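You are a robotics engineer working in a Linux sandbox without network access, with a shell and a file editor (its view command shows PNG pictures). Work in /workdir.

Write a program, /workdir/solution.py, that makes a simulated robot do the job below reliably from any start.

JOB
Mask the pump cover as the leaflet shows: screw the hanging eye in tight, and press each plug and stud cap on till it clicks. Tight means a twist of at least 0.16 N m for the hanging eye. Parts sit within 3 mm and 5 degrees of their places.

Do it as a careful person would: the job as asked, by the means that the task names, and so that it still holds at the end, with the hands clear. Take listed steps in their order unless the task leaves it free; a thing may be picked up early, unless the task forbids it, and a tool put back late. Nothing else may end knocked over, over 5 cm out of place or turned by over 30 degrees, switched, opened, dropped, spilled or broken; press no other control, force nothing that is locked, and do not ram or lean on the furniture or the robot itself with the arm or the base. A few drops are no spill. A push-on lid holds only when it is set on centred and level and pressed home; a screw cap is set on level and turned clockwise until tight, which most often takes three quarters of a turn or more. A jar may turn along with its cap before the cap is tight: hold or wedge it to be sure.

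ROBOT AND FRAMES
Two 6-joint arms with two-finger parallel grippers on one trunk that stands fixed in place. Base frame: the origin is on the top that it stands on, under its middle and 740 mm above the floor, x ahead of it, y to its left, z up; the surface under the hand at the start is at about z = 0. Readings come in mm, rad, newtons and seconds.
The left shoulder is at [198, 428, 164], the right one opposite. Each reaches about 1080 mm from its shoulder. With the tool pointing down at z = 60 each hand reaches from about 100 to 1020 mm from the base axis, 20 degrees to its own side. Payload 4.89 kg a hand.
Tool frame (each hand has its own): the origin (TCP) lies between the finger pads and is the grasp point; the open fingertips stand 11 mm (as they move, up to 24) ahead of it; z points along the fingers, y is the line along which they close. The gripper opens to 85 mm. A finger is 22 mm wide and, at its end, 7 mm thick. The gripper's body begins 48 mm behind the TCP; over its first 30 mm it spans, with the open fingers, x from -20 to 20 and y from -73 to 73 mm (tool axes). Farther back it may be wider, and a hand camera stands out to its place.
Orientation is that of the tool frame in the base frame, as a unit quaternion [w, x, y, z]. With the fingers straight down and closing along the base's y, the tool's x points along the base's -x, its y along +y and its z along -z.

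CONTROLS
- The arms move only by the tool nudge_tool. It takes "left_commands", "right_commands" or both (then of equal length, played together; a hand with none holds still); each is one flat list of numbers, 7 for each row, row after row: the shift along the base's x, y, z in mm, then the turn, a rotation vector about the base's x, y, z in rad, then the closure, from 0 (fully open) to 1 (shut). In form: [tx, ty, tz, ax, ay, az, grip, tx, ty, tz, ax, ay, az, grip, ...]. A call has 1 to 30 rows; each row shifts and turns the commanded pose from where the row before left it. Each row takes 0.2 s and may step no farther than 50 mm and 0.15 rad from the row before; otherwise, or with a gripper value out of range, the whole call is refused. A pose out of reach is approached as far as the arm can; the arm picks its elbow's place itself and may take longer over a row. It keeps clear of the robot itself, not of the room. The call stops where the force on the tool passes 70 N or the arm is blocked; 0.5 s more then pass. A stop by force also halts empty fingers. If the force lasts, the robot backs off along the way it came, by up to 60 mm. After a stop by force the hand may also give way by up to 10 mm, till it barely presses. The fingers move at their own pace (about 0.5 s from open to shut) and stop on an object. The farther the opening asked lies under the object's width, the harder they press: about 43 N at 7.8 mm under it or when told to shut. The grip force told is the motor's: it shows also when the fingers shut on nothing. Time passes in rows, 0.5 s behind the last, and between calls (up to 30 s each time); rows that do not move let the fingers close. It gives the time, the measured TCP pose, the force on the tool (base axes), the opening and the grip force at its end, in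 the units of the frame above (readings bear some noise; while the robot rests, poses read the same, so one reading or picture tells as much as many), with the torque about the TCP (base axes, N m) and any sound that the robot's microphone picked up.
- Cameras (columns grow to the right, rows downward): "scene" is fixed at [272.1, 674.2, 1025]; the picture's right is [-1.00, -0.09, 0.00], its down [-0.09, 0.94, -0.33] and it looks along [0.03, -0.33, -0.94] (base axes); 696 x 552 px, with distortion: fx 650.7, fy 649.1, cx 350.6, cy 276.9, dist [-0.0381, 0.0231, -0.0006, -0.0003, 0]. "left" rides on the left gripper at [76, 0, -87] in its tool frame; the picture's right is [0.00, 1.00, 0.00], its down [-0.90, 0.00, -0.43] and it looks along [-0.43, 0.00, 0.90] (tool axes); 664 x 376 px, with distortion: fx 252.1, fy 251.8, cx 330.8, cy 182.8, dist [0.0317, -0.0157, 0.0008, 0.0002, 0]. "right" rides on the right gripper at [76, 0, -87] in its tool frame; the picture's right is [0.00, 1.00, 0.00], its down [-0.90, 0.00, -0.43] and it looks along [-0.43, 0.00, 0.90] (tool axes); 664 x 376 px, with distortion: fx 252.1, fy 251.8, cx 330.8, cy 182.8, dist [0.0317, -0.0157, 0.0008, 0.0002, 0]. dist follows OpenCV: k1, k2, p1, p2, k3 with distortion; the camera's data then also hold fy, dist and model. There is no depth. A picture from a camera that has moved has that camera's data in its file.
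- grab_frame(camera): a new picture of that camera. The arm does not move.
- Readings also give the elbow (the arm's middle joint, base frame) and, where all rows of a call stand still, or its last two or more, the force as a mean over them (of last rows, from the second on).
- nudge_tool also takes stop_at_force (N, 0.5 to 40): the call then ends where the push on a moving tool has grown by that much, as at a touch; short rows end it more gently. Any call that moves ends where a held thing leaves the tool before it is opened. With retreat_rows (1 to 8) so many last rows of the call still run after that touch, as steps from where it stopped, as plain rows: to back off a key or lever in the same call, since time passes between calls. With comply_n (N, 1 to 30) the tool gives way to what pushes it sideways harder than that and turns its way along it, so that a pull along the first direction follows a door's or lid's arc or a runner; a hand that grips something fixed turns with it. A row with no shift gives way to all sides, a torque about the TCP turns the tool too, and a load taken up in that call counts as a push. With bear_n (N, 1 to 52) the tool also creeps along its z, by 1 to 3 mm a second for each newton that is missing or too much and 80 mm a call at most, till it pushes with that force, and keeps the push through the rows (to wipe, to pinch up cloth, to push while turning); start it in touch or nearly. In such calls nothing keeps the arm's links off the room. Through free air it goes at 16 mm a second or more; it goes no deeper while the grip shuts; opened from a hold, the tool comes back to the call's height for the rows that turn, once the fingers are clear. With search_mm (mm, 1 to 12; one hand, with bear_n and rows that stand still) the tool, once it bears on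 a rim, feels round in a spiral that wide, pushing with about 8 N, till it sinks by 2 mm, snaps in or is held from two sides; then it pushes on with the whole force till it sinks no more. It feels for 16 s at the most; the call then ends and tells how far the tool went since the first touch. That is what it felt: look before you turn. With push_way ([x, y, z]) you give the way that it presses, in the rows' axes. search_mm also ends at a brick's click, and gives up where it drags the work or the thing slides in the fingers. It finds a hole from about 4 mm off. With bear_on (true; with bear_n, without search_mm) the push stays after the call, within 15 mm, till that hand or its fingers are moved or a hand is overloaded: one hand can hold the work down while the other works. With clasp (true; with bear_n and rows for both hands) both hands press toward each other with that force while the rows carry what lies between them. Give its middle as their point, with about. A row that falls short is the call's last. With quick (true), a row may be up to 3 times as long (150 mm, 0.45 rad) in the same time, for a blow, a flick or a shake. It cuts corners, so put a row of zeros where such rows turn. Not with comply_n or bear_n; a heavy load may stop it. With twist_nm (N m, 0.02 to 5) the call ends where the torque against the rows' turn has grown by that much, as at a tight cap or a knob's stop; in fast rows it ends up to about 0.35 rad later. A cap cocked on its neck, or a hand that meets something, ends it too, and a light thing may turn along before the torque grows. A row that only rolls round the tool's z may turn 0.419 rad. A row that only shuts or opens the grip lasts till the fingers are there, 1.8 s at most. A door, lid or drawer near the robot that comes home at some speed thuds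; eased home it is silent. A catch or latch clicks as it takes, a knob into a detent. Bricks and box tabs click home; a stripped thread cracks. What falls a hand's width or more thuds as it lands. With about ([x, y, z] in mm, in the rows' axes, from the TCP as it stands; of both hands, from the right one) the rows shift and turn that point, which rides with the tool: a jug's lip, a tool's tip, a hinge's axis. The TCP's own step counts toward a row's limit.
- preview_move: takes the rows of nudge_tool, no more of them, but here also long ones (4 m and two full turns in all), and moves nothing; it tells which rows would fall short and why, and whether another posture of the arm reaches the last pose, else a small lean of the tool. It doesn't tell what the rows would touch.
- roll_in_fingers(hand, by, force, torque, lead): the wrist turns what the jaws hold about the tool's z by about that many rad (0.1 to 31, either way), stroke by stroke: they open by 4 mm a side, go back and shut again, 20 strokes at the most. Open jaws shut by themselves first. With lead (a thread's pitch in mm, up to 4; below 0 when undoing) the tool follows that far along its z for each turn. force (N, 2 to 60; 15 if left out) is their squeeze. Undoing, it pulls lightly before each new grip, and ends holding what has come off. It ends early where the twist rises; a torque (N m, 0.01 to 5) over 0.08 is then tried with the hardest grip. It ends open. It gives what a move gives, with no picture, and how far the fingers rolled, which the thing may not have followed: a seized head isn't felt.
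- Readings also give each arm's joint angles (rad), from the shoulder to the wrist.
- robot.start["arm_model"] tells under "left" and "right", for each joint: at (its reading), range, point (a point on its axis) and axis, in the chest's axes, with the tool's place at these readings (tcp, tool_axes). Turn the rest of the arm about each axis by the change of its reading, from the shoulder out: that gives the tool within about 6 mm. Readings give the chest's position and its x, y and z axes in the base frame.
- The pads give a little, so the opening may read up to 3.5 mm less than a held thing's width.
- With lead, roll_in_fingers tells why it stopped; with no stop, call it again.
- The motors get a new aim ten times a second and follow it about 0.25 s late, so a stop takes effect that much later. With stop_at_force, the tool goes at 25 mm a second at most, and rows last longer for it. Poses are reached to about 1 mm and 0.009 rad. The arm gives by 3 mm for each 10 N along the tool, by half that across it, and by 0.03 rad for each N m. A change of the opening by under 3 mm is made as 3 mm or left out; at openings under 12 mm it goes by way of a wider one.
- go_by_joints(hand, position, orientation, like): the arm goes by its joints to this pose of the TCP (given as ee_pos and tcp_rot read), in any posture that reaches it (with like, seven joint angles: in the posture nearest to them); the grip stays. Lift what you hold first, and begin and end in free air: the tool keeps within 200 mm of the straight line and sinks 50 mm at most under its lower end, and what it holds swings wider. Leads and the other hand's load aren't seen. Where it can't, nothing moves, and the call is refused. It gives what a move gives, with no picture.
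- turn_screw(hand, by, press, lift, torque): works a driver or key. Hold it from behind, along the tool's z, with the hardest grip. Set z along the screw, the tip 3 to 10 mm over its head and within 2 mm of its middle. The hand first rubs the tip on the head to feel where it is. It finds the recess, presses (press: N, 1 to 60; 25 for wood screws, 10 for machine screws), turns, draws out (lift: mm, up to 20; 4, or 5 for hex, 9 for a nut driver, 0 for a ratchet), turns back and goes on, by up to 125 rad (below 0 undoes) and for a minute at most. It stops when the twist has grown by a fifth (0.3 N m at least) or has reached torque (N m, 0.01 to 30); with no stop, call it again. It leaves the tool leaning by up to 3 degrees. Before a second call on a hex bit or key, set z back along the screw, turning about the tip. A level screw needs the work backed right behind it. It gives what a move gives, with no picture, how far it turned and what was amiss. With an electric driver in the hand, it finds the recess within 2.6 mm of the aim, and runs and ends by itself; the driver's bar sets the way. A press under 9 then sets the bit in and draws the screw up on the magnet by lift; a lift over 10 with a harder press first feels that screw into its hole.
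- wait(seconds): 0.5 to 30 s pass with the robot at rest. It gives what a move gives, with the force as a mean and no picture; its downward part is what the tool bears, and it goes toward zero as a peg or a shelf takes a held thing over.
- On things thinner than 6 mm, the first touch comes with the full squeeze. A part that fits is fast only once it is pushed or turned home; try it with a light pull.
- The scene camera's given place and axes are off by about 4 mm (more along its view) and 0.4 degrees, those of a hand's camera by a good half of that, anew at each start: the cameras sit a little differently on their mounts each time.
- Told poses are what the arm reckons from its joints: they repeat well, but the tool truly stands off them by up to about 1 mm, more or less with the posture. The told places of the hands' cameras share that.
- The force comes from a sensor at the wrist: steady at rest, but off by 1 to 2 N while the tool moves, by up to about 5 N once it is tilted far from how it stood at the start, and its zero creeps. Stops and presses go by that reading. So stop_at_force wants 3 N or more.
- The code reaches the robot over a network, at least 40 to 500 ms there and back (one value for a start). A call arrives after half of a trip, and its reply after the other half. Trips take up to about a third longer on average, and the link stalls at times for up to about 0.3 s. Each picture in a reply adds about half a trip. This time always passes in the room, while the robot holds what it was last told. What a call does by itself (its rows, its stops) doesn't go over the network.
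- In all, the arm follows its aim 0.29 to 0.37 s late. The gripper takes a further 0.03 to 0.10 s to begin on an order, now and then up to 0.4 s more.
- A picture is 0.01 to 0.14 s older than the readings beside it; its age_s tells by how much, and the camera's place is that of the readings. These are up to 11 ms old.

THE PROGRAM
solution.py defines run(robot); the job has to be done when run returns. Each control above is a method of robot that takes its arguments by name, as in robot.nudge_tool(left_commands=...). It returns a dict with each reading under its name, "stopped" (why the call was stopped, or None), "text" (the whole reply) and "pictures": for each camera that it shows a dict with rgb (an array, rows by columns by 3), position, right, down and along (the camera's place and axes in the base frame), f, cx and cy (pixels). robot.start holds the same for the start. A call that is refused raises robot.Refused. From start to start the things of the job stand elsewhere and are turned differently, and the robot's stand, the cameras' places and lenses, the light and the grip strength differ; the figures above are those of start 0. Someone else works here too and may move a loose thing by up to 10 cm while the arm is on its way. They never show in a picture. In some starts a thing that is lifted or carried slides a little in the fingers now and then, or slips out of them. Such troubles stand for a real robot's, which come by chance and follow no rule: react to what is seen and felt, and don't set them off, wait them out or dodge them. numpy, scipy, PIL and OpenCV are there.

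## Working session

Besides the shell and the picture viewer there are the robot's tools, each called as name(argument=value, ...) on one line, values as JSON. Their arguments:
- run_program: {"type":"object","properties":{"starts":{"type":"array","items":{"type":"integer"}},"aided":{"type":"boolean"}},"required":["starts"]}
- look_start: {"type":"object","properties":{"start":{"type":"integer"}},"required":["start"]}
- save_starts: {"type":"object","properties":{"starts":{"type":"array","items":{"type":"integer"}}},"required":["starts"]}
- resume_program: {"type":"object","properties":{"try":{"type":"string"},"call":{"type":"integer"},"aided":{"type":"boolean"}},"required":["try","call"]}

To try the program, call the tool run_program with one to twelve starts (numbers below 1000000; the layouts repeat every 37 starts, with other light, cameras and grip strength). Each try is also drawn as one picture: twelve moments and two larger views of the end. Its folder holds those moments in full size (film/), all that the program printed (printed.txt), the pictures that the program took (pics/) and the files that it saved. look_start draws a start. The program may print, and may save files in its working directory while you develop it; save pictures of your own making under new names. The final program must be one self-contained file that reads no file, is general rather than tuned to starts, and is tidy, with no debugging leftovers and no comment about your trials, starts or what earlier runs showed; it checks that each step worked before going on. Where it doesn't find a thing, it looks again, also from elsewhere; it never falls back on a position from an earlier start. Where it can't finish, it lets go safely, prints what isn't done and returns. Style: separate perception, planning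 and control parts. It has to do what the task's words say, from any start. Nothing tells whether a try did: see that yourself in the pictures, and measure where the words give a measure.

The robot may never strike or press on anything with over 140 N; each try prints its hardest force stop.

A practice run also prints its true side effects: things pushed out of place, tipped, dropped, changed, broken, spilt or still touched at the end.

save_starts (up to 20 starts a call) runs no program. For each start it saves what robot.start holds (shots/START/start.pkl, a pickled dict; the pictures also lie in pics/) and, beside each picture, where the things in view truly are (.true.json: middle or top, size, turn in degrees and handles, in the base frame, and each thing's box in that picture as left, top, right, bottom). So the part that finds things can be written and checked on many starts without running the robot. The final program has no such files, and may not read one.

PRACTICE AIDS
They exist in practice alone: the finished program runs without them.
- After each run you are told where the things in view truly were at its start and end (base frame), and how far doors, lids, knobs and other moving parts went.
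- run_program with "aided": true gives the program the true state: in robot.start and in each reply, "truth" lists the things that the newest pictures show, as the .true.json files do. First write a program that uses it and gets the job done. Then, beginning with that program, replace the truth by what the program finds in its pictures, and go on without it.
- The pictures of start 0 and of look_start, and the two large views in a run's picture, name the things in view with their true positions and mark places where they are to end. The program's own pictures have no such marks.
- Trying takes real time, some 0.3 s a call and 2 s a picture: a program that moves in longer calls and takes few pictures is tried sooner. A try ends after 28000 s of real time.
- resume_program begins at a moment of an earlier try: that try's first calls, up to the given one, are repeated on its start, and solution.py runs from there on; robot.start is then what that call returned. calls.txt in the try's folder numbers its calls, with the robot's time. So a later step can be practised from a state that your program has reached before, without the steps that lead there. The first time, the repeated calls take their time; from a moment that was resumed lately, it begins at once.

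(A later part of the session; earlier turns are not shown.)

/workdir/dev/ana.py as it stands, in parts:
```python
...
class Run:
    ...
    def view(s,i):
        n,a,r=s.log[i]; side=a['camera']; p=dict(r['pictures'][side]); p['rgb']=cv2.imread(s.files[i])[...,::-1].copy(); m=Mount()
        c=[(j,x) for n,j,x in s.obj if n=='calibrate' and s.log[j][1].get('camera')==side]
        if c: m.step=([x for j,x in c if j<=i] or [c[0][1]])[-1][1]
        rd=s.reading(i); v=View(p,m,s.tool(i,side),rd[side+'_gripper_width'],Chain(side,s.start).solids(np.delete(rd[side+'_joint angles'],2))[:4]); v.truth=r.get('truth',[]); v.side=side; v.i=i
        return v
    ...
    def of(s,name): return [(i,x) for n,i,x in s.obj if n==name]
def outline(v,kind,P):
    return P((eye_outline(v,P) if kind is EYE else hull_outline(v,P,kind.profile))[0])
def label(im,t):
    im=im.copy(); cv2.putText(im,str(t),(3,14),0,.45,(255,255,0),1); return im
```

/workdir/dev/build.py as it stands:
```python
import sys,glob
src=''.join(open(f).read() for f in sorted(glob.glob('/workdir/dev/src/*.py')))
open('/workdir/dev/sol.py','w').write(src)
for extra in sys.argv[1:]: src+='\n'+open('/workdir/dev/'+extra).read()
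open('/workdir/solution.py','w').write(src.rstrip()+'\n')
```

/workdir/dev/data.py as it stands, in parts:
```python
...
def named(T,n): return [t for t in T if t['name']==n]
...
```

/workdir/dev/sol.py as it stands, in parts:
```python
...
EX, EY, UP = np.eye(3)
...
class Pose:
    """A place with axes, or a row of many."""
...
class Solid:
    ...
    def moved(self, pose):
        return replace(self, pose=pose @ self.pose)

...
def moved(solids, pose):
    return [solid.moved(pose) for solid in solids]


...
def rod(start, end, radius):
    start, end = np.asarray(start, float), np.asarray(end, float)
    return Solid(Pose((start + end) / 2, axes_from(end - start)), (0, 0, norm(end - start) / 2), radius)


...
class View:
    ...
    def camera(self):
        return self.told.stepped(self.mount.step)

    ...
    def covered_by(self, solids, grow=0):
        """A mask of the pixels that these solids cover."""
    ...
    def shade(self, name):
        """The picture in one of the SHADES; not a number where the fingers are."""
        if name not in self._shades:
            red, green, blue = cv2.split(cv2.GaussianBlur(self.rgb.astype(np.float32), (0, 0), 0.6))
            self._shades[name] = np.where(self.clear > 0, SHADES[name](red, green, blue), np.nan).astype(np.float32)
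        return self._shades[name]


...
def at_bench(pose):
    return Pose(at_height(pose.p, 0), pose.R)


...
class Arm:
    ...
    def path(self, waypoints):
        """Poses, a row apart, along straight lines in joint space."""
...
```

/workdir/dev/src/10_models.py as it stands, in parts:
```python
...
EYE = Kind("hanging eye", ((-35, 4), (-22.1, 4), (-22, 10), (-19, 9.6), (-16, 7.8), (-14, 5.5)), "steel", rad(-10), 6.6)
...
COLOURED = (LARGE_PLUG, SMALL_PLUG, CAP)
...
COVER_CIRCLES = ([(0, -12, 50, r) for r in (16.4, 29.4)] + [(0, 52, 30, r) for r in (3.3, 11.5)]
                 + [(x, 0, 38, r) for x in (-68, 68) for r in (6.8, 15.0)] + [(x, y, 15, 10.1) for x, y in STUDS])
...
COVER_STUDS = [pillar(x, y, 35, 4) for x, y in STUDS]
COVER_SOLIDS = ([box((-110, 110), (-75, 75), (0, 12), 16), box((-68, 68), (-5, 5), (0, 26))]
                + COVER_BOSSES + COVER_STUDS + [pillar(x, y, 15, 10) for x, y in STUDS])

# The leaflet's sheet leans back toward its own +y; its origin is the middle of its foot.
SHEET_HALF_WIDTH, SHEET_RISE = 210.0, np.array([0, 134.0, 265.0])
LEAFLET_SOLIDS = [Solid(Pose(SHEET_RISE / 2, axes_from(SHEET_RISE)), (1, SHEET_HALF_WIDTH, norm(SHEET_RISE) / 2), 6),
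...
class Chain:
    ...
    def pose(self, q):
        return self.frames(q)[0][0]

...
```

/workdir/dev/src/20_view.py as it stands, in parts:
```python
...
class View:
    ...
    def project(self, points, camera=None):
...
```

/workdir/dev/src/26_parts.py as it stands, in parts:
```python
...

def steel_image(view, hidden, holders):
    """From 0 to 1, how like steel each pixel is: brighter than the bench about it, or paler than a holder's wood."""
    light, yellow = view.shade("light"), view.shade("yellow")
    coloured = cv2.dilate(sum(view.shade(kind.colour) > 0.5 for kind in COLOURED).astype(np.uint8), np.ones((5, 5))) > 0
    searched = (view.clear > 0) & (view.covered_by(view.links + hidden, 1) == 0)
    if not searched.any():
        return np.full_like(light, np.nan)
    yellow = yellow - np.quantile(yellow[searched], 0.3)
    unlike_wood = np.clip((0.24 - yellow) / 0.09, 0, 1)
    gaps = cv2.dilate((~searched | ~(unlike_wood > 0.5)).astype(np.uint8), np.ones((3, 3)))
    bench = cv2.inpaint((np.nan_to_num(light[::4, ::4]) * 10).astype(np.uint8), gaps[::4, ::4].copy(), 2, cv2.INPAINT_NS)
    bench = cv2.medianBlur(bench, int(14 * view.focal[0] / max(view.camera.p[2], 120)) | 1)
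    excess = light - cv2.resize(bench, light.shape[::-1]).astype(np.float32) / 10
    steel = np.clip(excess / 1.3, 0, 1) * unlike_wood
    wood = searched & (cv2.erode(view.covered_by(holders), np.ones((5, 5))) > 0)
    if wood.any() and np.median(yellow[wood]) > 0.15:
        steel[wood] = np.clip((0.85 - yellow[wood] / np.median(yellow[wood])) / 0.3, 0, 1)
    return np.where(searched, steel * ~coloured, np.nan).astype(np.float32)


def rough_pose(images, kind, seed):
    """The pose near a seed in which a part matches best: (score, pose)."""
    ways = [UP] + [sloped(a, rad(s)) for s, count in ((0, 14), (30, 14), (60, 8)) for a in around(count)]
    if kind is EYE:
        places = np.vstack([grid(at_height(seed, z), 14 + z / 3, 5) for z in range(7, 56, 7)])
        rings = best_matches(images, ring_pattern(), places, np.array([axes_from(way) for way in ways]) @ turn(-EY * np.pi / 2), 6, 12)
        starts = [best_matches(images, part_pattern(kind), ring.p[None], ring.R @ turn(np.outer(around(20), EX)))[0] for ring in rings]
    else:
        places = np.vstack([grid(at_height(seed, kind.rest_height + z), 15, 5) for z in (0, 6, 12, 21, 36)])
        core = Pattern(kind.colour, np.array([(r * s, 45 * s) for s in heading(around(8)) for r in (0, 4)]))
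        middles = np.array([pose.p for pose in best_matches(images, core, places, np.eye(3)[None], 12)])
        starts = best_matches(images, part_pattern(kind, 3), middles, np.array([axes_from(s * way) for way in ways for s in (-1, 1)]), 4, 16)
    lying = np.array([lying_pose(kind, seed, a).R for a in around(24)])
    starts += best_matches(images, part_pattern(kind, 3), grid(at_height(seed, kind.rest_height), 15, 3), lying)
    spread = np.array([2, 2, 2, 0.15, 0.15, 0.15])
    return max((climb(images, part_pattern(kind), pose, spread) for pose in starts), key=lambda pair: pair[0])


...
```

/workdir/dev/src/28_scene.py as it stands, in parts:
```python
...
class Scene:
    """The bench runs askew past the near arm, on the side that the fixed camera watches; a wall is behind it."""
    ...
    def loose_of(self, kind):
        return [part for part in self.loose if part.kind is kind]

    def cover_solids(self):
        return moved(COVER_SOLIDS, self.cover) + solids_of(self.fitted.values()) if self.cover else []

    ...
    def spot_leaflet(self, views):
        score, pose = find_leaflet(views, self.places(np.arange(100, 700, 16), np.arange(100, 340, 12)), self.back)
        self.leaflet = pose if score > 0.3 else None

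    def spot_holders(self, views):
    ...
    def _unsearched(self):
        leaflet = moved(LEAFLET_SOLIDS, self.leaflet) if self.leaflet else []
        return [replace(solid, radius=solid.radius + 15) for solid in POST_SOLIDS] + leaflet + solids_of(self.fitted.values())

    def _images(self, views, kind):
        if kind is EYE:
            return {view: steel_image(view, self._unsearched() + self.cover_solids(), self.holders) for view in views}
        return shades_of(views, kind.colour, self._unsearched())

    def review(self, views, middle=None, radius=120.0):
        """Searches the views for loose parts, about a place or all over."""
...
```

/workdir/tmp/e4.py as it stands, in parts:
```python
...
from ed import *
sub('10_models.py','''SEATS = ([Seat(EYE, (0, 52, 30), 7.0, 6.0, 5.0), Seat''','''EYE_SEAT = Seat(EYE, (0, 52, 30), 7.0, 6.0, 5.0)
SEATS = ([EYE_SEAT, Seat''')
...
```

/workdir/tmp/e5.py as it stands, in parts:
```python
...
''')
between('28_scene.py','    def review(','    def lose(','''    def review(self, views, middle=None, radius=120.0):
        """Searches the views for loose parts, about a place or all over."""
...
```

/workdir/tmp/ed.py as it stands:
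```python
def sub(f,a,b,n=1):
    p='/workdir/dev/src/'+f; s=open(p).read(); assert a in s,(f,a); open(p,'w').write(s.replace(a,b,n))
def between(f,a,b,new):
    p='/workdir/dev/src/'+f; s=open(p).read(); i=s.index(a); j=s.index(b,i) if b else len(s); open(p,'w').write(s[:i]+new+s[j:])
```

run_program(starts=[0,1,2,5,8,9,16,23], aided=true)

```text
start 0: the program ran to its end; ended at 137 s after 81 calls; force stops 0; side effects: none; picture: runs/029_start0/film.png
truly, at the start (base frame, mm): pump cover middle [270.0, 276.0, 25.0], turned -134.0 degrees; large plug middle [370.0, 534.0, 22.0], turned -129.0 degrees; small plug middle [192.0, 412.0, 7.0], turned -130.0 degrees; small plug middle [479.0, 592.0, 7.0], turned 91.0 degrees; stud cap middle [46.0, 164.0, 19.0], turned 4.0 degrees; stud cap middle [296.0, 153.0, 7.0], turned 121.0 degrees; stud cap middle [407.0, 245.0, 7.0], turned 73.0 degrees; hanging eye middle [372.0, 201.0, 8.0], turned -79.0 degrees; leaflet middle [520.0, 72.0, 133.0], turned -147.0 degrees
truly, at the end (base frame, mm): pump cover middle [270.0, 276.0, 25.0], turned -134.0 degrees; large plug middle [370.0, 534.0, 22.0], turned -129.0 degrees; small plug middle [192.0, 412.0, 7.0], turned -130.0 degrees; small plug middle [479.0, 592.0, 7.0], turned 91.0 degrees; stud cap middle [46.0, 164.0, 19.0], turned 4.0 degrees; stud cap middle [296.0, 153.0, 7.0], turned 121.0 degrees; stud cap middle [407.0, 245.0, 7.0], turned 73.0 degrees; stud cap middle [168.0, 68.0, 7.0], turned -140.0 degrees; hanging eye middle [267.0, 218.0, 20.0], turned -92.0 degrees; plug block middle [368.0, 491.0, 11.0], turned -129.0 degrees; leaflet middle [520.0, 72.0, 133.0], turned -147.0 degrees; peg board middle [44.0, 174.0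, 11.0], turned -127.0 degrees
wall 158 cpu 23 calls 82 failures ['fit_next dropped on purpose']

start 1: the program ran to its end; ended at 119 s after 81 calls; force stops 0; side effects: none; picture: runs/029_start1/film.png
truly, at the start (base frame, mm): pump cover middle [332.0, 190.0, 25.0], turned 129.0 degrees; large plug middle [456.0, 269.0, 17.0], turned 113.0 degrees; small plug middle [356.0, 357.0, 7.0], turned 5.0 degrees; small plug middle [206.0, 317.0, 7.0], turned -70.0 degrees; stud cap middle [126.0, 178.0, 7.0], turned 21.0 degrees; stud cap middle [217.0, 271.0, 7.0], turned -111.0 degrees; stud cap middle [120.0, 226.0, 7.0], turned -132.0 degrees; stud cap middle [288.0, 367.0, 7.0], turned -89.0 degrees; hanging eye middle [427.0, 415.0, 8.0], turned 96.0 degrees; leaflet middle [504.0, -2.0, 133.0], turned -136.0 degrees; peg board middle [159.0, 103.0, 11.0], turned -135.0 degrees
truly, at the end (base frame, mm): pump cover middle [332.0, 190.0, 25.0], turned 129.0 degrees; large plug middle [456.0, 269.0, 17.0], turned 113.0 degrees; small plug middle [356.0, 357.0, 7.0], turned 5.0 degrees; small plug middle [206.0, 317.0, 7.0], turned -70.0 degrees; stud cap middle [126.0, 178.0, 7.0], turned 21.0 degrees; stud cap middle [217.0, 271.0, 7.0], turned -111.0 degrees; stud cap middle [120.0, 226.0, 7.0], turned -132.0 degrees; stud cap middle [288.0, 367.0, 7.0], turned -89.0 degrees; hanging eye middle [236.0, 206.0, 19.0], turned -65.0 degrees; peg board middle [159.0, 103.0, 11.0], turned -135.0 degrees; plug block middle [533.0, 388.0, 11.0], turned -145.0 degrees; leaflet middle [504.0, -2.0, 133.0], turned -136.0 degrees
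wall 160 cpu 26 calls 82 failures ['fit_next dropped on purpose']

start 2: the program ran to its end; ended at 174 s after 104 calls; force stops 0; side effects: none; picture: runs/029_start2/film.png
truly, at the start (base frame, mm): pump cover middle [286.0, 193.0, 25.0], turned -135.0 degrees; large plug middle [215.0, 309.0, 17.0], turned 153.0 degrees; small plug middle [455.0, 557.0, 7.0], turned 43.0 degrees; small plug middle [529.0, 415.0, 7.0], turned -16.0 degrees; stud cap middle [146.0, 169.0, 7.0], turned -118.0 degrees; stud cap middle [410.0, 169.0, 7.0], turned 37.0 degrees; stud cap middle [108.0, -30.0, 7.0], turned -119.0 degrees; hanging eye middle [312.0, 381.0, 8.0], turned 57.0 degrees; leaflet middle [521.0, 37.0, 133.0], turned -127.0 degrees; plug block middle [363.0, 448.0, 11.0], turned -124.0 degrees; peg board middle [63.0, 117.0, 11.0], turned -134.0 degrees
truly, at the end (base frame, mm): pump cover middle [286.0, 193.0, 25.0], turned -135.0 degrees; large plug middle [215.0, 309.0, 17.0], turned 153.0 degrees; small plug middle [529.0, 415.0, 7.0], turned -16.0 degrees; stud cap middle [146.0, 169.0, 7.0], turned -118.0 degrees; stud cap middle [410.0, 169.0, 7.0], turned 37.0 degrees; stud cap middle [108.0, -30.0, 7.0], turned -119.0 degrees; hanging eye middle [335.0, 91.0, 8.0], turned 111.0 degrees; leaflet middle [521.0, 37.0, 133.0], turned -127.0 degrees; plug block middle [363.0, 448.0, 11.0], turned -124.0 degrees; peg board middle [63.0, 117.0, 11.0], turned -134.0 degrees
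wall 211 cpu 41 calls 105 failures ['fit_next dropped on purpose']

start 5: the program ran to its end; ended at 164 s after 121 calls; force stops 0; side effects: none; picture: runs/029_start5/film.png
truly, at the start (base frame, mm): pump cover middle [314.0, 204.0, 25.0], turned -130.0 degrees; large plug middle [488.0, 262.0, 17.0], turned 178.0 degrees; small plug middle [326.0, 468.0, 7.0], turned -114.0 degrees; small plug middle [309.0, 397.0, 7.0], turned -85.0 degrees; stud cap middle [177.0, -47.0, 7.0], turned 38.0 degrees; stud cap middle [55.0, 143.0, 7.0], turned 178.0 degrees; stud cap middle [119.0, 174.0, 7.0], turned 84.0 degrees; stud cap middle [112.0, 137.0, 15.0], turned 131.0 degrees; hanging eye middle [550.0, 407.0, 8.0], turned -172.0 degrees; leaflet middle [576.0, 79.0, 133.0], turned -129.0 degrees; plug block middle [455.0, 386.0, 11.0], turned -140.0 degrees; peg board middle [133.0, 66.0, 11.0], turned -139.0 degrees
truly, at the end (base frame, mm): pump cover middle [314.0, 204.0, 25.0], turned -130.0 degrees; large plug middle [488.0, 262.0, 17.0], turned 178.0 degrees; small plug middle [326.0, 468.0, 7.0], turned -114.0 degrees; small plug middle [309.0, 397.0, 7.0], turned -85.0 degrees; stud cap middle [177.0, -47.0, 7.0], turned 38.0 degrees; stud cap middle [55.0, 143.0, 7.0], turned 178.0 degrees; stud cap middle [119.0, 174.0, 7.0], turned 84.0 degrees; stud cap middle [112.0, 137.0, 15.0], turned 131.0 degrees; hanging eye middle [320.0, 123.0, 21.0], turned 145.0 degrees; leaflet middle [576.0, 79.0, 133.0], turned -129.0 degrees; peg board middle [133.0, 66.0, 11.0], turned -139.0 degrees; plug block middle [455.0, 386.0, 11.0], turned -140.0 degrees
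wall 203 cpu 38 calls 122 failures ['taking no way to take the hanging eye', 'inspect the hanging eye is not where it was seen', 'fit_next dropped on purpose']

start 8: the program ran to its end; ended at 111 s after 81 calls; force stops 0; side effects: none; picture: runs/029_start8/film.png
truly, at the start (base frame, mm): pump cover middle [283.0, -212.0, 25.0], turned -45.0 degrees; large plug middle [13.0, -133.0, 17.0], turned 139.0 degrees; small plug middle [85.0, -227.0, 7.0], turned -16.0 degrees; small plug middle [175.0, -349.0, 7.0], turned -81.0 degrees; stud cap middle [227.0, -296.0, 7.0], turned -44.0 degrees; stud cap middle [558.0, -356.0, 7.0], turned 9.0 degrees; stud cap middle [484.0, -395.0, 19.0], turned 147.0 degrees; stud cap middle [381.0, -491.0, 7.0], turned 162.0 degrees; hanging eye middle [346.0, -100.0, 8.0], turned 33.0 degrees; leaflet middle [488.0, -10.0, 133.0], turned -37.0 degrees; plug block middle [120.0, -64.0, 11.0], turned -45.0 degrees
truly, at the end (base frame, mm): pump cover middle [283.0, -212.0, 25.0], turned -45.0 degrees; large plug middle [13.0, -133.0, 17.0], turned 139.0 degrees; small plug middle [85.0, -227.0, 7.0], turned -16.0 degrees; stud cap middle [227.0, -296.0, 7.0], turned -44.0 degrees; stud cap middle [558.0, -356.0, 7.0], turned 9.0 degrees; stud cap middle [484.0, -395.0, 19.0], turned 147.0 degrees; stud cap middle [381.0, -491.0, 7.0], turned 162.0 degrees; hanging eye middle [379.0, -227.0, 26.0], turned -171.0 degrees; peg board middle [432.0, -397.0, 11.0], turned -56.0 degrees; leaflet middle [488.0, -10.0, 133.0], turned -37.0 degrees; plug block middle [120.0, -64.0, 11.0], turned -45.0 degrees
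wall 154 cpu 21 calls 82 failures ['fit_next dropped on purpose']

start 9: the program ran to its end; ended at 121 s after 81 calls; force stops 0; side effects: none; picture: runs/029_start9/film.png
truly, at the start (base frame, mm): pump cover middle [239.0, 316.0, 25.0], turned -116.0 degrees; large plug middle [483.0, 555.0, 17.0], turned -127.0 degrees; small plug middle [479.0, 350.0, 7.0], turned 16.0 degrees; small plug middle [305.0, 533.0, 7.0], turned -55.0 degrees; stud cap middle [280.0, 139.0, 7.0], turned -172.0 degrees; stud cap middle [72.0, 228.0, 14.0], turned 103.0 degrees; stud cap middle [144.0, 109.0, 7.0], turned -57.0 degrees; hanging eye middle [576.0, 427.0, 8.0], turned -17.0 degrees; leaflet middle [382.0, 37.0, 133.0], turned -131.0 degrees
truly, at the end (base frame, mm): pump cover middle [239.0, 316.0, 25.0], turned -116.0 degrees; large plug middle [483.0, 555.0, 17.0], turned -127.0 degrees; small plug middle [479.0, 350.0, 7.0], turned 16.0 degrees; small plug middle [305.0, 533.0, 7.0], turned -55.0 degrees; stud cap middle [280.0, 139.0, 7.0], turned -172.0 degrees; stud cap middle [72.0, 228.0, 14.0], turned 103.0 degrees; stud cap middle [144.0, 109.0, 7.0], turned -57.0 degrees; stud cap middle [105.0, 2.0, 7.0], turned -135.0 degrees; hanging eye middle [304.0, 339.0, 20.0], turned -1.0 degrees; plug block middle [431.0, 445.0, 11.0], turned -135.0 degrees; peg board middle [86.0, 152.0, 11.0], turned -142.0 degrees; leaflet middle [382.0, 37.0, 133.0], turned -131.0 degrees
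wall 163 cpu 26 calls 82 failures ['fit_next dropped on purpose']

start 16: the program ran to its end; ended at 104 s after 81 calls; force stops 0; side effects: none; picture: runs/029_start16/film.png
truly, at the start (base frame, mm): pump cover middle [285.0, 254.0, 25.0], turned -139.0 degrees; large plug middle [510.0, 576.0, 17.0], turned 74.0 degrees; small plug middle [417.0, 604.0, 7.0], turned 172.0 degrees; small plug middle [497.0, 364.0, 7.0], turned -11.0 degrees; stud cap middle [452.0, 332.0, 7.0], turned -109.0 degrees; stud cap middle [122.0, 85.0, 19.0], turned 136.0 degrees; stud cap middle [62.0, 258.0, 7.0], turned -120.0 degrees; stud cap middle [76.0, 153.0, 19.0], turned -172.0 degrees; hanging eye middle [549.0, 451.0, 8.0], turned -30.0 degrees; plug block middle [431.0, 446.0, 11.0], turned -135.0 degrees; leaflet middle [535.0, 196.0, 133.0], turned -141.0 degrees; peg board middle [83.0, 121.0, 11.0], turned -139.0 degrees
truly, at the end (base frame, mm): pump cover middle [285.0, 254.0, 25.0], turned -139.0 degrees; large plug middle [510.0, 576.0, 17.0], turned 74.0 degrees; small plug middle [417.0, 604.0, 7.0], turned 172.0 degrees; small plug middle [497.0, 364.0, 7.0], turned -11.0 degrees; stud cap middle [452.0, 332.0, 7.0], turned -109.0 degrees; stud cap middle [122.0, 85.0, 19.0], turned 136.0 degrees; stud cap middle [62.0, 258.0, 7.0], turned -120.0 degrees; stud cap middle [76.0, 153.0, 19.0], turned -172.0 degrees; hanging eye middle [358.0, 209.0, 15.0], turned 18.0 degrees; plug block middle [431.0, 446.0, 11.0], turned -135.0 degrees; leaflet middle [535.0, 196.0, 133.0], turned -141.0 degrees; peg board middle [83.0, 121.0, 11.0], turned -139.0 degrees
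wall 147 cpu 20 calls 82 failures ['fit_next dropped on purpose']

start 23: the program ran to its end; ended at 104 s after 81 calls; force stops 0; side effects: none; picture: runs/029_start23/film.png
truly, at the start (base frame, mm): pump cover middle [296.0, 248.0, 25.0], turned -131.0 degrees; large plug middle [504.0, 337.0, 17.0], turned 21.0 degrees; small plug middle [201.0, 401.0, 7.0], turned -117.0 degrees; small plug middle [575.0, 400.0, 7.0], turned 131.0 degrees; stud cap middle [110.0, 259.0, 7.0], turned -115.0 degrees; stud cap middle [197.0, 69.0, 7.0], turned -132.0 degrees; stud cap middle [162.0, 110.0, 7.0], turned 28.0 degrees; hanging eye middle [273.0, 422.0, 8.0], turned 50.0 degrees; leaflet middle [565.0, 152.0, 133.0], turned -137.0 degrees; plug block middle [431.0, 446.0, 11.0], turned -135.0 degrees
truly, at the end (base frame, mm): pump cover middle [296.0, 248.0, 25.0], turned -131.0 degrees; large plug middle [504.0, 337.0, 17.0], turned 21.0 degrees; small plug middle [201.0, 401.0, 7.0], turned -117.0 degrees; small plug middle [575.0, 400.0, 7.0], turned 131.0 degrees; stud cap middle [110.0, 259.0, 7.0], turned -115.0 degrees; stud cap middle [22.0, 169.0, 19.0], turned -45.0 degrees; stud cap middle [197.0, 69.0, 7.0], turned -132.0 degrees; stud cap middle [162.0, 110.0, 7.0], turned 28.0 degrees; hanging eye middle [291.0, 108.0, 8.0], turned 132.0 degrees; peg board middle [66.0, 138.0, 11.0], turned -112.0 degrees; leaflet middle [565.0, 152.0, 133.0], turned -137.0 degrees; plug block middle [431.0, 446.0, 11.0], turned -135.0 degrees
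wall 141 cpu 17 calls 82 failures ['fit_next dropped on purpose']
```

```bash
cd /workdir && for d in runs/029_*; do mkdir -p keep/$(basename $d); ls $d/pics/*.png | sort | tail -6 | xargs -I{} cp {} keep/$(basename $d)/; done; ls keep/029_start0; du -sh keep runs
```

```text
083_left.png
086_left.png
090_left.png
093_left.png
096_left.png
100_left.png
97M	keep
333M	runs
```

```bash
cd /workdir && export OMP_NUM_THREADS=1 && for d in runs/029_*; do cp $d/pics/*.png keep/$(basename $d)/; done; head -12 runs/029_start5/trace.txt | cut -c1-330; cat > tmp/c3.py <<'E'
import sys,time; sys.path.insert(0,'/workdir/dev')
from ana import *
ims=[]
for s in (0,1,5,8,9,16):
    R=Run(f'029_{s}'); idx=sorted(R.files); V=[R.view(j) for j in idx[-3:]]
    t=[x for v in V for x in named(v.truth,'hanging eye')][-1]
    for v in V:
        c=v.project(np.array([t['centre']],float))[0].astype(int); im=cv2.imread(R.files[v.i]); im=cv2.copyMakeBorder(im,100,100,100,100,0)
        ims.append(label(cv2.resize(im[c[1]+40:c[1]+160,c[0]+30:c[0]+170],None,fx=1.7,fy=1.7,interpolation=cv2.INTER_CUBIC),s))
cv2.imwrite('tmp/a.png',np.vstack([np.hstack(ims[k:k+6]) for k in (0,6,12)]))
E
python3 tmp/c3.py; cat dev/src/20_view.py
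```

```text
[36] fit_cover d[-2.4 -0.7 -0. ] 0.16 s0.86 n3229 
[36] calibrate [313.9 204.8  -0. ] yaw-129.77 s0.86 n3229 mount[-1.4 -2.7 -1.4] 
[36] review <steel [548.7 415.3   6.6] az95 el-10 s0.63 l0.51> <red [488.6 263.4  16.7] az0 el90 s0.83 l0.55> <blue [326.6 469.1   7.4] az137 el8 s0.81 l0.62> <blue [308.5 398.1   7.4] az165 el8 s0.83 l0.61> <green [ 55.9 143.5   7. ] az178 el0 s0.81 l0.60> <green [111.7 138.3  14.9] az-46 el45 s0.85 l0.59> <green [177.1 -46.3  
[36] taking left <steel [548.7 415.3   6.6] az95 el-10 s0.63 l0.51> relay tilt0 slant99 w36/48 m8.8 
[45] review  
[45] inspect <steel [548.9 414.4   6.6] az97 el-10 s0.55 l0.56> 
[45] taking left <steel [548.9 414.4   6.6] az97 el-10 s0.55 l0.56> relay tilt0 slant99 w36/42 m7.6 
[52] pick w33.6 
[52] laying [619.9 483.6  25.7] m14.8 lean-4 (7s)
[59] lay None (7s)
[59] !! taking no way to take the hanging eye
[72] review  
# ======================================================================================
# Perception: pictures
# ======================================================================================

def share(excess, brightness, low, high):
    """How far a colour's excess, as a share of the brightness, has come from low to high."""
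    return np.clip((excess / (brightness + 20) - low) / (high - low), 0, 1)


# Ways to read a picture. The tints are linear, for finding edges exactly; the others are for searching.
SHADES = {
    "red tint": lambda r, g, b: (r + b - 2 * g) / 12,
    "green tint": lambda r, g, b: (2 * g - r - b) / 12,
    "blue tint": lambda r, g, b: np.maximum(b - g, 0) / 6,
    "red": lambda r, g, b: share(np.minimum(r + b - 2 * g, r - g), r, 0.15, 0.45),
    "green": lambda r, g, b: share(g - np.maximum(r, b), g, 0.05, 0.3),
    "blue": lambda r, g, b: share(np.minimum(b - g, (b - r) * 0.7), b, 0.1, 0.33),
    "wood": lambda r, g, b: share(np.minimum(r - b, 2.5 * (g - b)), r, 0.15, 0.35) * np.clip((r - g) / 10, 0, 1),
    "light": lambda r, g, b: 4 * np.log((r + g + b) / 3 + 15),
    "yellow": lambda r, g, b: np.log((g + 5) / (b + 5)),
    "paper": lambda r, g, b: 1.5 * np.log(np.minimum(g, b) + 15),
    "steel": lambda r, g, b: 3 * np.log(b + 15) + 5 * np.log((b + 15) / (np.maximum(r, b) + 15)).clip(-9, -0.15),
}


class Mount:
    """How a camera truly sits, as a small step (shift, turn) from its told place."""
    SPREAD = np.array([2.5, 2.5, 2.5, rad(0.25), rad(0.25), rad(0.25)])

    def __init__(self):
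        self.step = np.zeros(6)


class View:
    """A picture of a hand's camera, with the tool's pose, its opening and the arm's lower links at that moment."""

    def __init__(self, picture, mount, tool, opening, links=()):
        self.rgb, self.mount, self.tool, self.opening, self.links = picture["rgb"], mount, tool, opening, list(links)
        self.told = Pose(np.array(picture["position"], float), axes_from(picture["along"], picture["down"]))
        self.focal = np.array([picture["f"], picture.get("fy", picture["f"])], float)
        self.centre = np.array([picture["cx"], picture["cy"]], float) - 0.5
        self.distortion = np.array(picture.get("dist", np.zeros(5)), float)
        self._shades = {}

    @property
    def camera(self):
        return self.told.stepped(self.mount.step)

    def project(self, points, camera=None):
        camera, points = camera or self.camera, np.asarray(points)
        precision = np.result_type(points, np.float32)
        across, down, depth = camera.R.T.astype(precision) @ (points.reshape(-1, 3) - camera.p.astype(precision)).T
        x, y = (np.where(depth > 1, offset / np.maximum(depth, 1), 2).clip(-2, 2) for offset in (across, down))
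        k1, k2, p1, p2, k3 = self.distortion.tolist()
        r2 = np.minimum(x * x + y * y, 2.6)
        gain = 1 + r2 * (k1 + r2 * (k2 + r2 * k3)) + 2 * (p2 * x + p1 * y)
        (fx, fy), (cx, cy) = self.focal.tolist(), self.centre.tolist()
        return np.stack([(x * gain + p2 * r2) * fx + cx, (y * gain + p1 * r2) * fy + cy], -1).reshape(*points.shape[:-1], 2)

    def rays(self, pixels):
        matrix = np.array([[self.focal[0], 0, self.centre[0]], [0, self.focal[1], self.centre[1]], [0, 0, 1]])
        flat = cv2.undistortPoints(np.asarray(pixels, float).reshape(-1, 1, 2), matrix, self.distortion).reshape(-1, 2)
        return unit(np.c_[flat, np.ones(len(flat))] @ self.camera.R.T)

    def on_level(self, pixels, z):
        """Where the rays of these pixels meet a level plane."""
        rays, eye = self.rays(pixels), self.camera.p
        return eye + rays * ((z - eye[2]) / np.minimum(rays[:, 2:], -1e-3))

    def scale(self, point):
        """Pixels to the mm at a point."""
        return self.focal[0] / max(self.camera.local(point)[2], 1.0)

    @staticmethod
    def sample(image, pixels):
        flat = np.asarray(pixels, np.float32).reshape(-1, 2)
        rows = np.pad(flat, ((0, 1024 - len(flat) % 1024), (0, 0))).reshape(-1, 1024, 2)
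        values = cv2.remap(image, rows, None, cv2.INTER_LINEAR, borderMode=cv2.BORDER_REPLICATE)
        return values.reshape(-1, *image.shape[2:])[:len(flat)].reshape(np.shape(pixels)[:-1] + image.shape[2:])

    def covered_by(self, solids, grow=0):
        """A mask of the pixels that these solids cover."""
        mask, camera = np.zeros(self.rgb.shape[:2], np.uint8), self.camera
        for solid in solids:
            corners = solid.corners[camera.local(solid.corners)[:, 2] > 10]
            if len(corners) > 2:
                cv2.fillConvexPoly(mask, cv2.convexHull(np.round(self.project(corners, camera)).astype(np.int32)), 1)
        return cv2.dilate(mask, cv2.getStructuringElement(cv2.MORPH_ELLIPSE, (2 * grow + 1,) * 2))

    @cached_property
    def clear(self):
        """1 where the picture shows the room rather than the hand's own fingers."""
        mask = np.ones(self.rgb.shape[:2], np.float32)
        mask -= self.covered_by([solid.moved(self.tool) for solid in finger_solids(round(self.opening))], 2)
        mask[:2], mask[-2:], mask[:, :2], mask[:, -2:] = 0, 0, 0, 0
        return mask

    def shows(self, points):
        return self.sample(self.clear, self.project(points)) > 0.99

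    def faces(self, point):
        """Whether a point lies in the picture, or not far outside of it."""
        across, down, depth = self.camera.local(point)
        return depth > 30 and abs(across) < 1.8 * depth and abs(down) < 1.2 * depth

    def shade(self, name):
        """The picture in one of the SHADES; not a number where the fingers are."""
        if name not in self._shades:
            red, green, blue = cv2.split(cv2.GaussianBlur(self.rgb.astype(np.float32), (0, 0), 0.6))
            self._shades[name] = np.where(self.clear > 0, SHADES[name](red, green, blue), np.nan).astype(np.float32)
        return self._shades[name]
```

View /workdir/tmp/a.png

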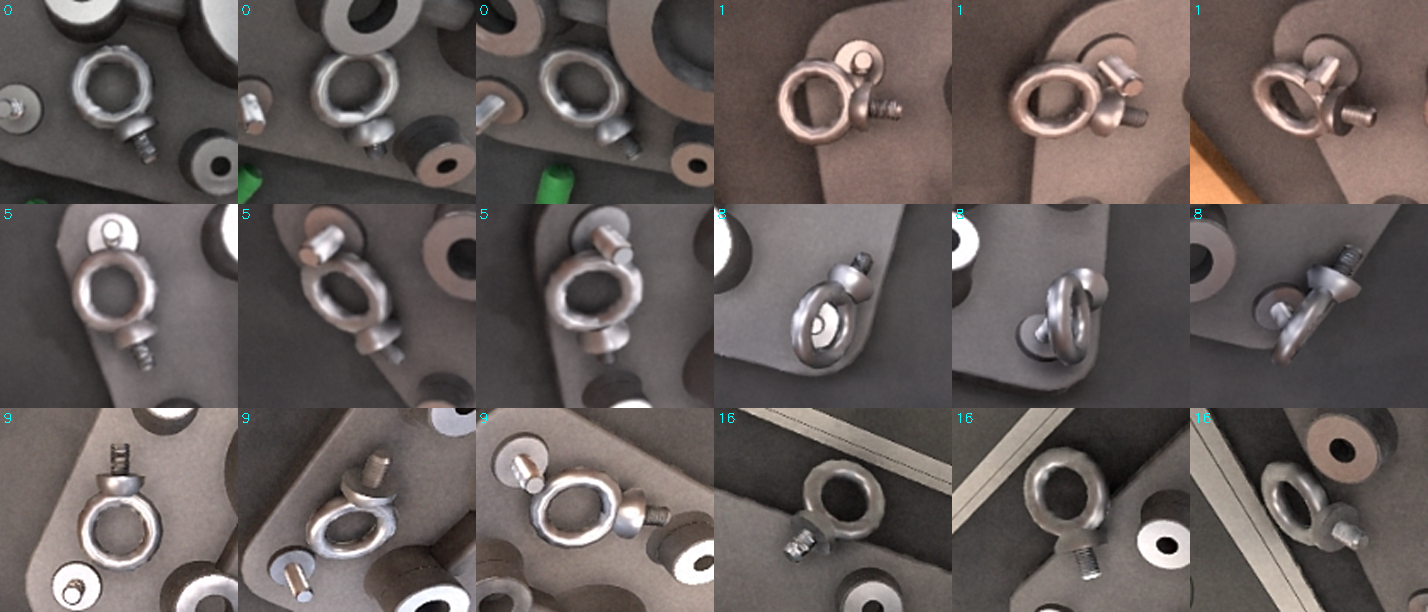

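```bash
cd /workdir && export OMP_NUM_THREADS=1 && sed -n '12,22p' runs/029_start5/trace.txt | cut -c1-200; python3 tmp/a13.py 029_5 49 72 left | cut -c1-150;  python3 - <<'E'
import sys; sys.path.insert(0,'/workdir/tmp')
from ed import *
between('26_parts.py','def steel_image(','def rough_pose','''def excess_light(view, plain):
    """By how much each pixel is brighter than the plain pixels about it."""
    light, gaps = view.shade("light"), cv2.dilate((~plain).astype(np.uint8), np.ones((3, 3)))
    ground = cv2.inpaint((np.nan_to_num(light[::4, ::4]) * 10).astype(np.uint8), gaps[::4, ::4].copy(), 2, cv2.INPAINT_NS)
    ground = cv2.medianBlur(ground, int(14 * view.focal[0] / max(view.camera.p[2], 120)) | 1)
    return light - cv2.resize(ground, light.shape[::-1]).astype(np.float32) / 10


def steel_image(view, hidden, holders, cover):
    """From 0 to 1, how like steel each pixel is: brighter than the bench or the cover's plate about it, or paler than wood."""
    coloured = cv2.dilate(sum(view.shade(kind.colour) > 0.5 for kind in COLOURED).astype(np.uint8), np.ones((5, 5))) > 0
    searched = (view.clear > 0) & (view.covered_by(view.links + hidden + moved(COVER_BRIGHT, cover), 1) == 0)
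    if not searched.any():
        return np.full(searched.shape, np.nan, np.float32)
    yellow = view.shade("yellow") - np.quantile(view.shade("yellow")[searched], 0.3)
    unlike_wood = np.clip((0.24 - yellow) / 0.09, 0, 1)
    plain = searched & (unlike_wood > 0.5)
    on_cover, raised = (view.covered_by(moved(solids, cover), 1) > 0 for solids in (COVER_SOLIDS, COVER_SOLIDS[1:]))
    excess = np.where(on_cover, excess_light(view, plain & on_cover & ~raised), excess_light(view, plain & ~on_cover))
    steel = np.clip(excess / 1.3, 0, 1) * unlike_wood
    wood = searched & (cv2.erode(view.covered_by(holders), np.ones((5, 5))) > 0)
    if wood.any() and np.median(yellow[wood]) > 0.15:
        steel[wood] = np.clip((0.85 - yellow[wood] / np.median(yellow[wood])) / 0.3, 0, 1)
    return np.where(searched, steel * ~coloured, np.nan).astype(np.float32)


''')
sub('28_scene.py','steel_image(view, self._unsearched() + self.cover_solids(), self.holders)','steel_image(view, self._unsearched(), self.holders, self.cover)')
sub('10_models.py','''
# The leaflet's sheet''','''COVER_BRIGHT = COVER_STUDS + [rod((x, y, z - 1), (x, y, z), r) for x, y, z, r in COVER_CIRCLES]

# The leaflet's sheet''')
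E
python3 dev/build.py x_record.py; cat tmp/b3.py; cat > tmp/c4.py <<'E'
import sys,time; sys.path.insert(0,'/workdir/dev')
from ana import *
ims=[]
for s in map(int,sys.argv[1:]):
    R=Run(f'029_{s}'); idx=sorted(R.files); sc=Scene(R.start); sc.cover=at_bench(Pose(*R.of('calibrate')[0][1][0]))
    S=[R.view(j) for j in idx[:11]]; sc.spot_leaflet(S); sc.spot_holders(S)
    V=[R.view(j) for j in idx[-6:]]; t=[x for v in V for x in named(v.truth,'hanging eye')][-1]; c=np.array(t['centre'],float)
    for W in (V[:3],V[3:]):
        sc.loose=[]; t0=time.time(); sc.review(W,c)
        print(s,c,*[f'| d{norm(p.pose(-8.5*UP)-c):.1f} s{p.support:.2f} l{p.likeness:.2f}' for p in sc.loose_of(EYE)],f'{time.time()-t0:.0f}s')
    for v,im in sc._images(W,EYE).items():
        q=v.project(c[None])[0].astype(int); g=np.dstack([np.nan_to_num(im,nan=0.4)*255,np.nan_to_num(im)*255,np.nan_to_num(im)*255]).astype(np.uint8); g=cv2.copyMakeBorder(g,150,150,150,150,0)
        g=g[q[1]+50:q[1]+250,q[0]+30:q[0]+270].copy()
        for p in sc.loose_of(EYE)[:1]:
            for u in v.project(outline(v,EYE,p.pose))-q+[120,100]: cv2.circle(g,tuple(np.round(u).astype(int)),0,(0,0,255))
        ims.append(label(g,s))
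cv2.imwrite('tmp/a.png',np.vstack([np.hstack(ims[k:k+6]) for k in range(0,len(ims),6)]))
E
python3 tmp/c4.py 0 1 5 8 9 16 2 23
```

```text
[72] review  
[72] !! inspect the hanging eye is not where it was seen
[76] taking left <steel [618.8 477.1   6.9] az90 el-10 s0.55 l1.00> direct tilt57 slant43 w36/48 m15.3 
[85] review  
[85] inspect <steel [619.  477.6   6.6] az91 el-10 s0.50 l0.57> 
[85] taking left <steel [619.  477.6   6.6] az91 el-10 s0.50 l0.57> direct tilt57 slant43 w36/48 m15.1 
[92] pick w35.7 
[92] seating [350.7 153.1  68.5] m5.4 lean-43 seat0 
[99] !! fit_next dropped on purpose
[112] views done
49 nudg [549.8 420.7  25.5] az75.1 [0.8, 0.2, 0.8] [-0.03, 0.12, 0.0] 42.0 (8.0, -172.0) 
50 nudg [549.9 420.7  25.4] az75.1 [0.8, -0.3, 1.1] [0.02, 0.09, 0.01] 33.6 (8.0, -173.0) 
52 nudg [549.3 420.5  70.5] az75.1 [0.5, 0.0, -0.3] [0.0, 0.06, -0.02] 33.6 (53.0, -173.0) 
54 nudg [620.5 484.   70.4] az68.4 [0.3, -0.6, -0.2] [0.09, 0.04, -0.01] 33.6 (52.0, -179.0) 
55 nudg [620.1 483.8  37.6] az68.4 [0.1, -0.5, -0.2] [0.08, -0.01, 0.02] 33.6 (20.0, -179.0) 
56 nudg [620.  483.4  25.7] az68.4 [0.0, -0.7, -0.3] [0.1, -0.01, 0.02] 33.6 (8.0, -179.0) 
57 nudg [620.  483.4  25.7] az68.4 [0.1, -0.6, 0.6] [0.07, 0.01, 0.02] 45.6 (8.0, -179.0) 
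59 nudg [620.3 483.6  70.8] az68.4 [0.6, -1.0, 0.2] [0.13, 0.08, -0.01] 45.6 (8.0, -179.0) 
60 wait [620.2 483.5  70.5] az68.4 [0.6, -1.6, 0.1] [0.22, 0.08, 0.0] 45.6 (8.0, -179.0) 
61 nudg [620.3 483.6  70.5] az68.4 [0.6, -1.1, -0.1] [0.14, 0.06, 0.0] 55.6 (8.0, -179.0) 
63 nudg [619.9 483.4 115.3] az68.4 [0.6, -1.0, 0.0] [0.12, 0.07, 0.0] 55.6 (8.0, -179.0) 
65 nudg [437.  394.5  76.1] az59.9 [-0.8, -0.2, 0.8] [0.0, -0.08, 0.0] 85.3 (8.0, -179.0) 
68 nudg [538.5 428.3  90.4] az89.9 [0.8, -0.9, 0.7] [0.16, 0.09, -0.05] 85.3 (8.0, -179.0) 
71 nudg [381.8 428.9  90.5] az90.2 [1.0, -0.7, 0.6] [0.13, 0.11, -0.06] 85.3 (8.0, -179.0) 
import sys,time; sys.path.insert(0,'/workdir/dev')
from ana import *
def surveyed(R):
    V=R.views(0,R.of('calibrate')[0][0]); sc=Scene(R.start); sc.cover=Pose(*R.of('calibrate')[0][1][0]); sc.spot_leaflet(V); sc.spot_holders(V); return V,sc
def show(p,t): return f'[{p.pose(-8*UP)-t["centre"] if p.kind is EYE else p.pose.p-t["centre"]} el{np.degrees(np.arcsin(p.pose.axis[2].clip(-1,1))):.0f} s{p.support:.2f} l{p.likeness:.2f}]'
if __name__=='__main__':
  np.set_printoptions(precision=1)
  for r in sys.argv[1:]:
    R=Run(r); V,sc=surveyed(R); t=[t for v in V for t in v.truth if t['name']=='hanging eye'][0]; t0=time.time()
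    F=find_parts(sc._images(V,EYE),EYE,sc.hiders(),sc.on_bench); o=f'{r} tilt{t["tilt"]} '+' '.join(show(p,t) for p in F)+f' {time.time()-t0:.0f}s'
    i=V[-1].i; W=[R.view(k) for k in list(R.files)[len(V):len(V)+3]]
    F=find_parts(sc._images(W,EYE),EYE,sc.hiders(),lambda p:norm((p-t['centre'])[:2])<120); print(o,'| close',*(show(p,t) for p in F),flush=True)
0 [267. 218.  20.] | d0.5 s0.43 l0.54 | d46.0 s0.17 l0.33 | d88.0 s0.12 l0.25 2s
0 [267. 218.  20.] | d2.2 s0.32 l0.55 | d58.8 s0.33 l0.35 2s
1 [236. 206.  19.] | d6.6 s0.32 l0.61 | d68.1 s0.25 l0.27 2s
1 [236. 206.  19.] | d6.9 s0.34 l0.56 | d121.2 s0.20 l0.33 | d25.5 s0.24 l0.30 3s
5 [320. 123.  21.] | d15.3 s0.47 l0.56 | d41.5 s0.29 l0.29 | d27.3 s0.24 l0.29 2s
5 [320. 123.  21.] | d15.3 s0.42 l0.56 | d33.4 s0.26 l0.35 | d25.3 s0.24 l0.26 2s
8 [ 379. -227.   26.] | d4.0 s0.26 l0.39 1s
8 [ 379. -227.   26.] | d8.2 s0.36 l0.41 | d110.4 s0.25 l0.28 2s
9 [304. 339.  20.] | d16.9 s0.36 l0.58 | d45.9 s0.24 l0.41 | d94.1 s0.16 l0.30 3s
9 [304. 339.  20.] | d16.8 s0.37 l0.58 | d37.9 s0.18 l0.40 | d57.3 s0.31 l0.27 2s
16 [358. 209.  15.] | d14.9 s0.48 l0.63 | d99.3 s0.45 l0.39 | d43.4 s0.23 l0.36 2s
16 [358. 209.  15.] | d15.9 s0.53 l0.61 | d41.3 s0.31 l0.50 | d40.2 s0.19 l0.47 3s
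2 [335.  91.   8.] | d0.7 s0.53 l0.56 | d66.2 s0.17 l0.31 | d123.2 s0.24 l0.26 2s
2 [335.  91.   8.] | d0.7 s0.59 l0.57 | d143.3 s0.35 l0.43 | d72.1 s0.18 l0.36 3s
23 [291. 108.   8.] | d1.4 s0.46 l0.61 1s
23 [291. 108.   8.] | d1.0 s0.53 l0.58 | d112.6 s0.20 l0.46 | d86.4 s0.21 l0.42 2s
```

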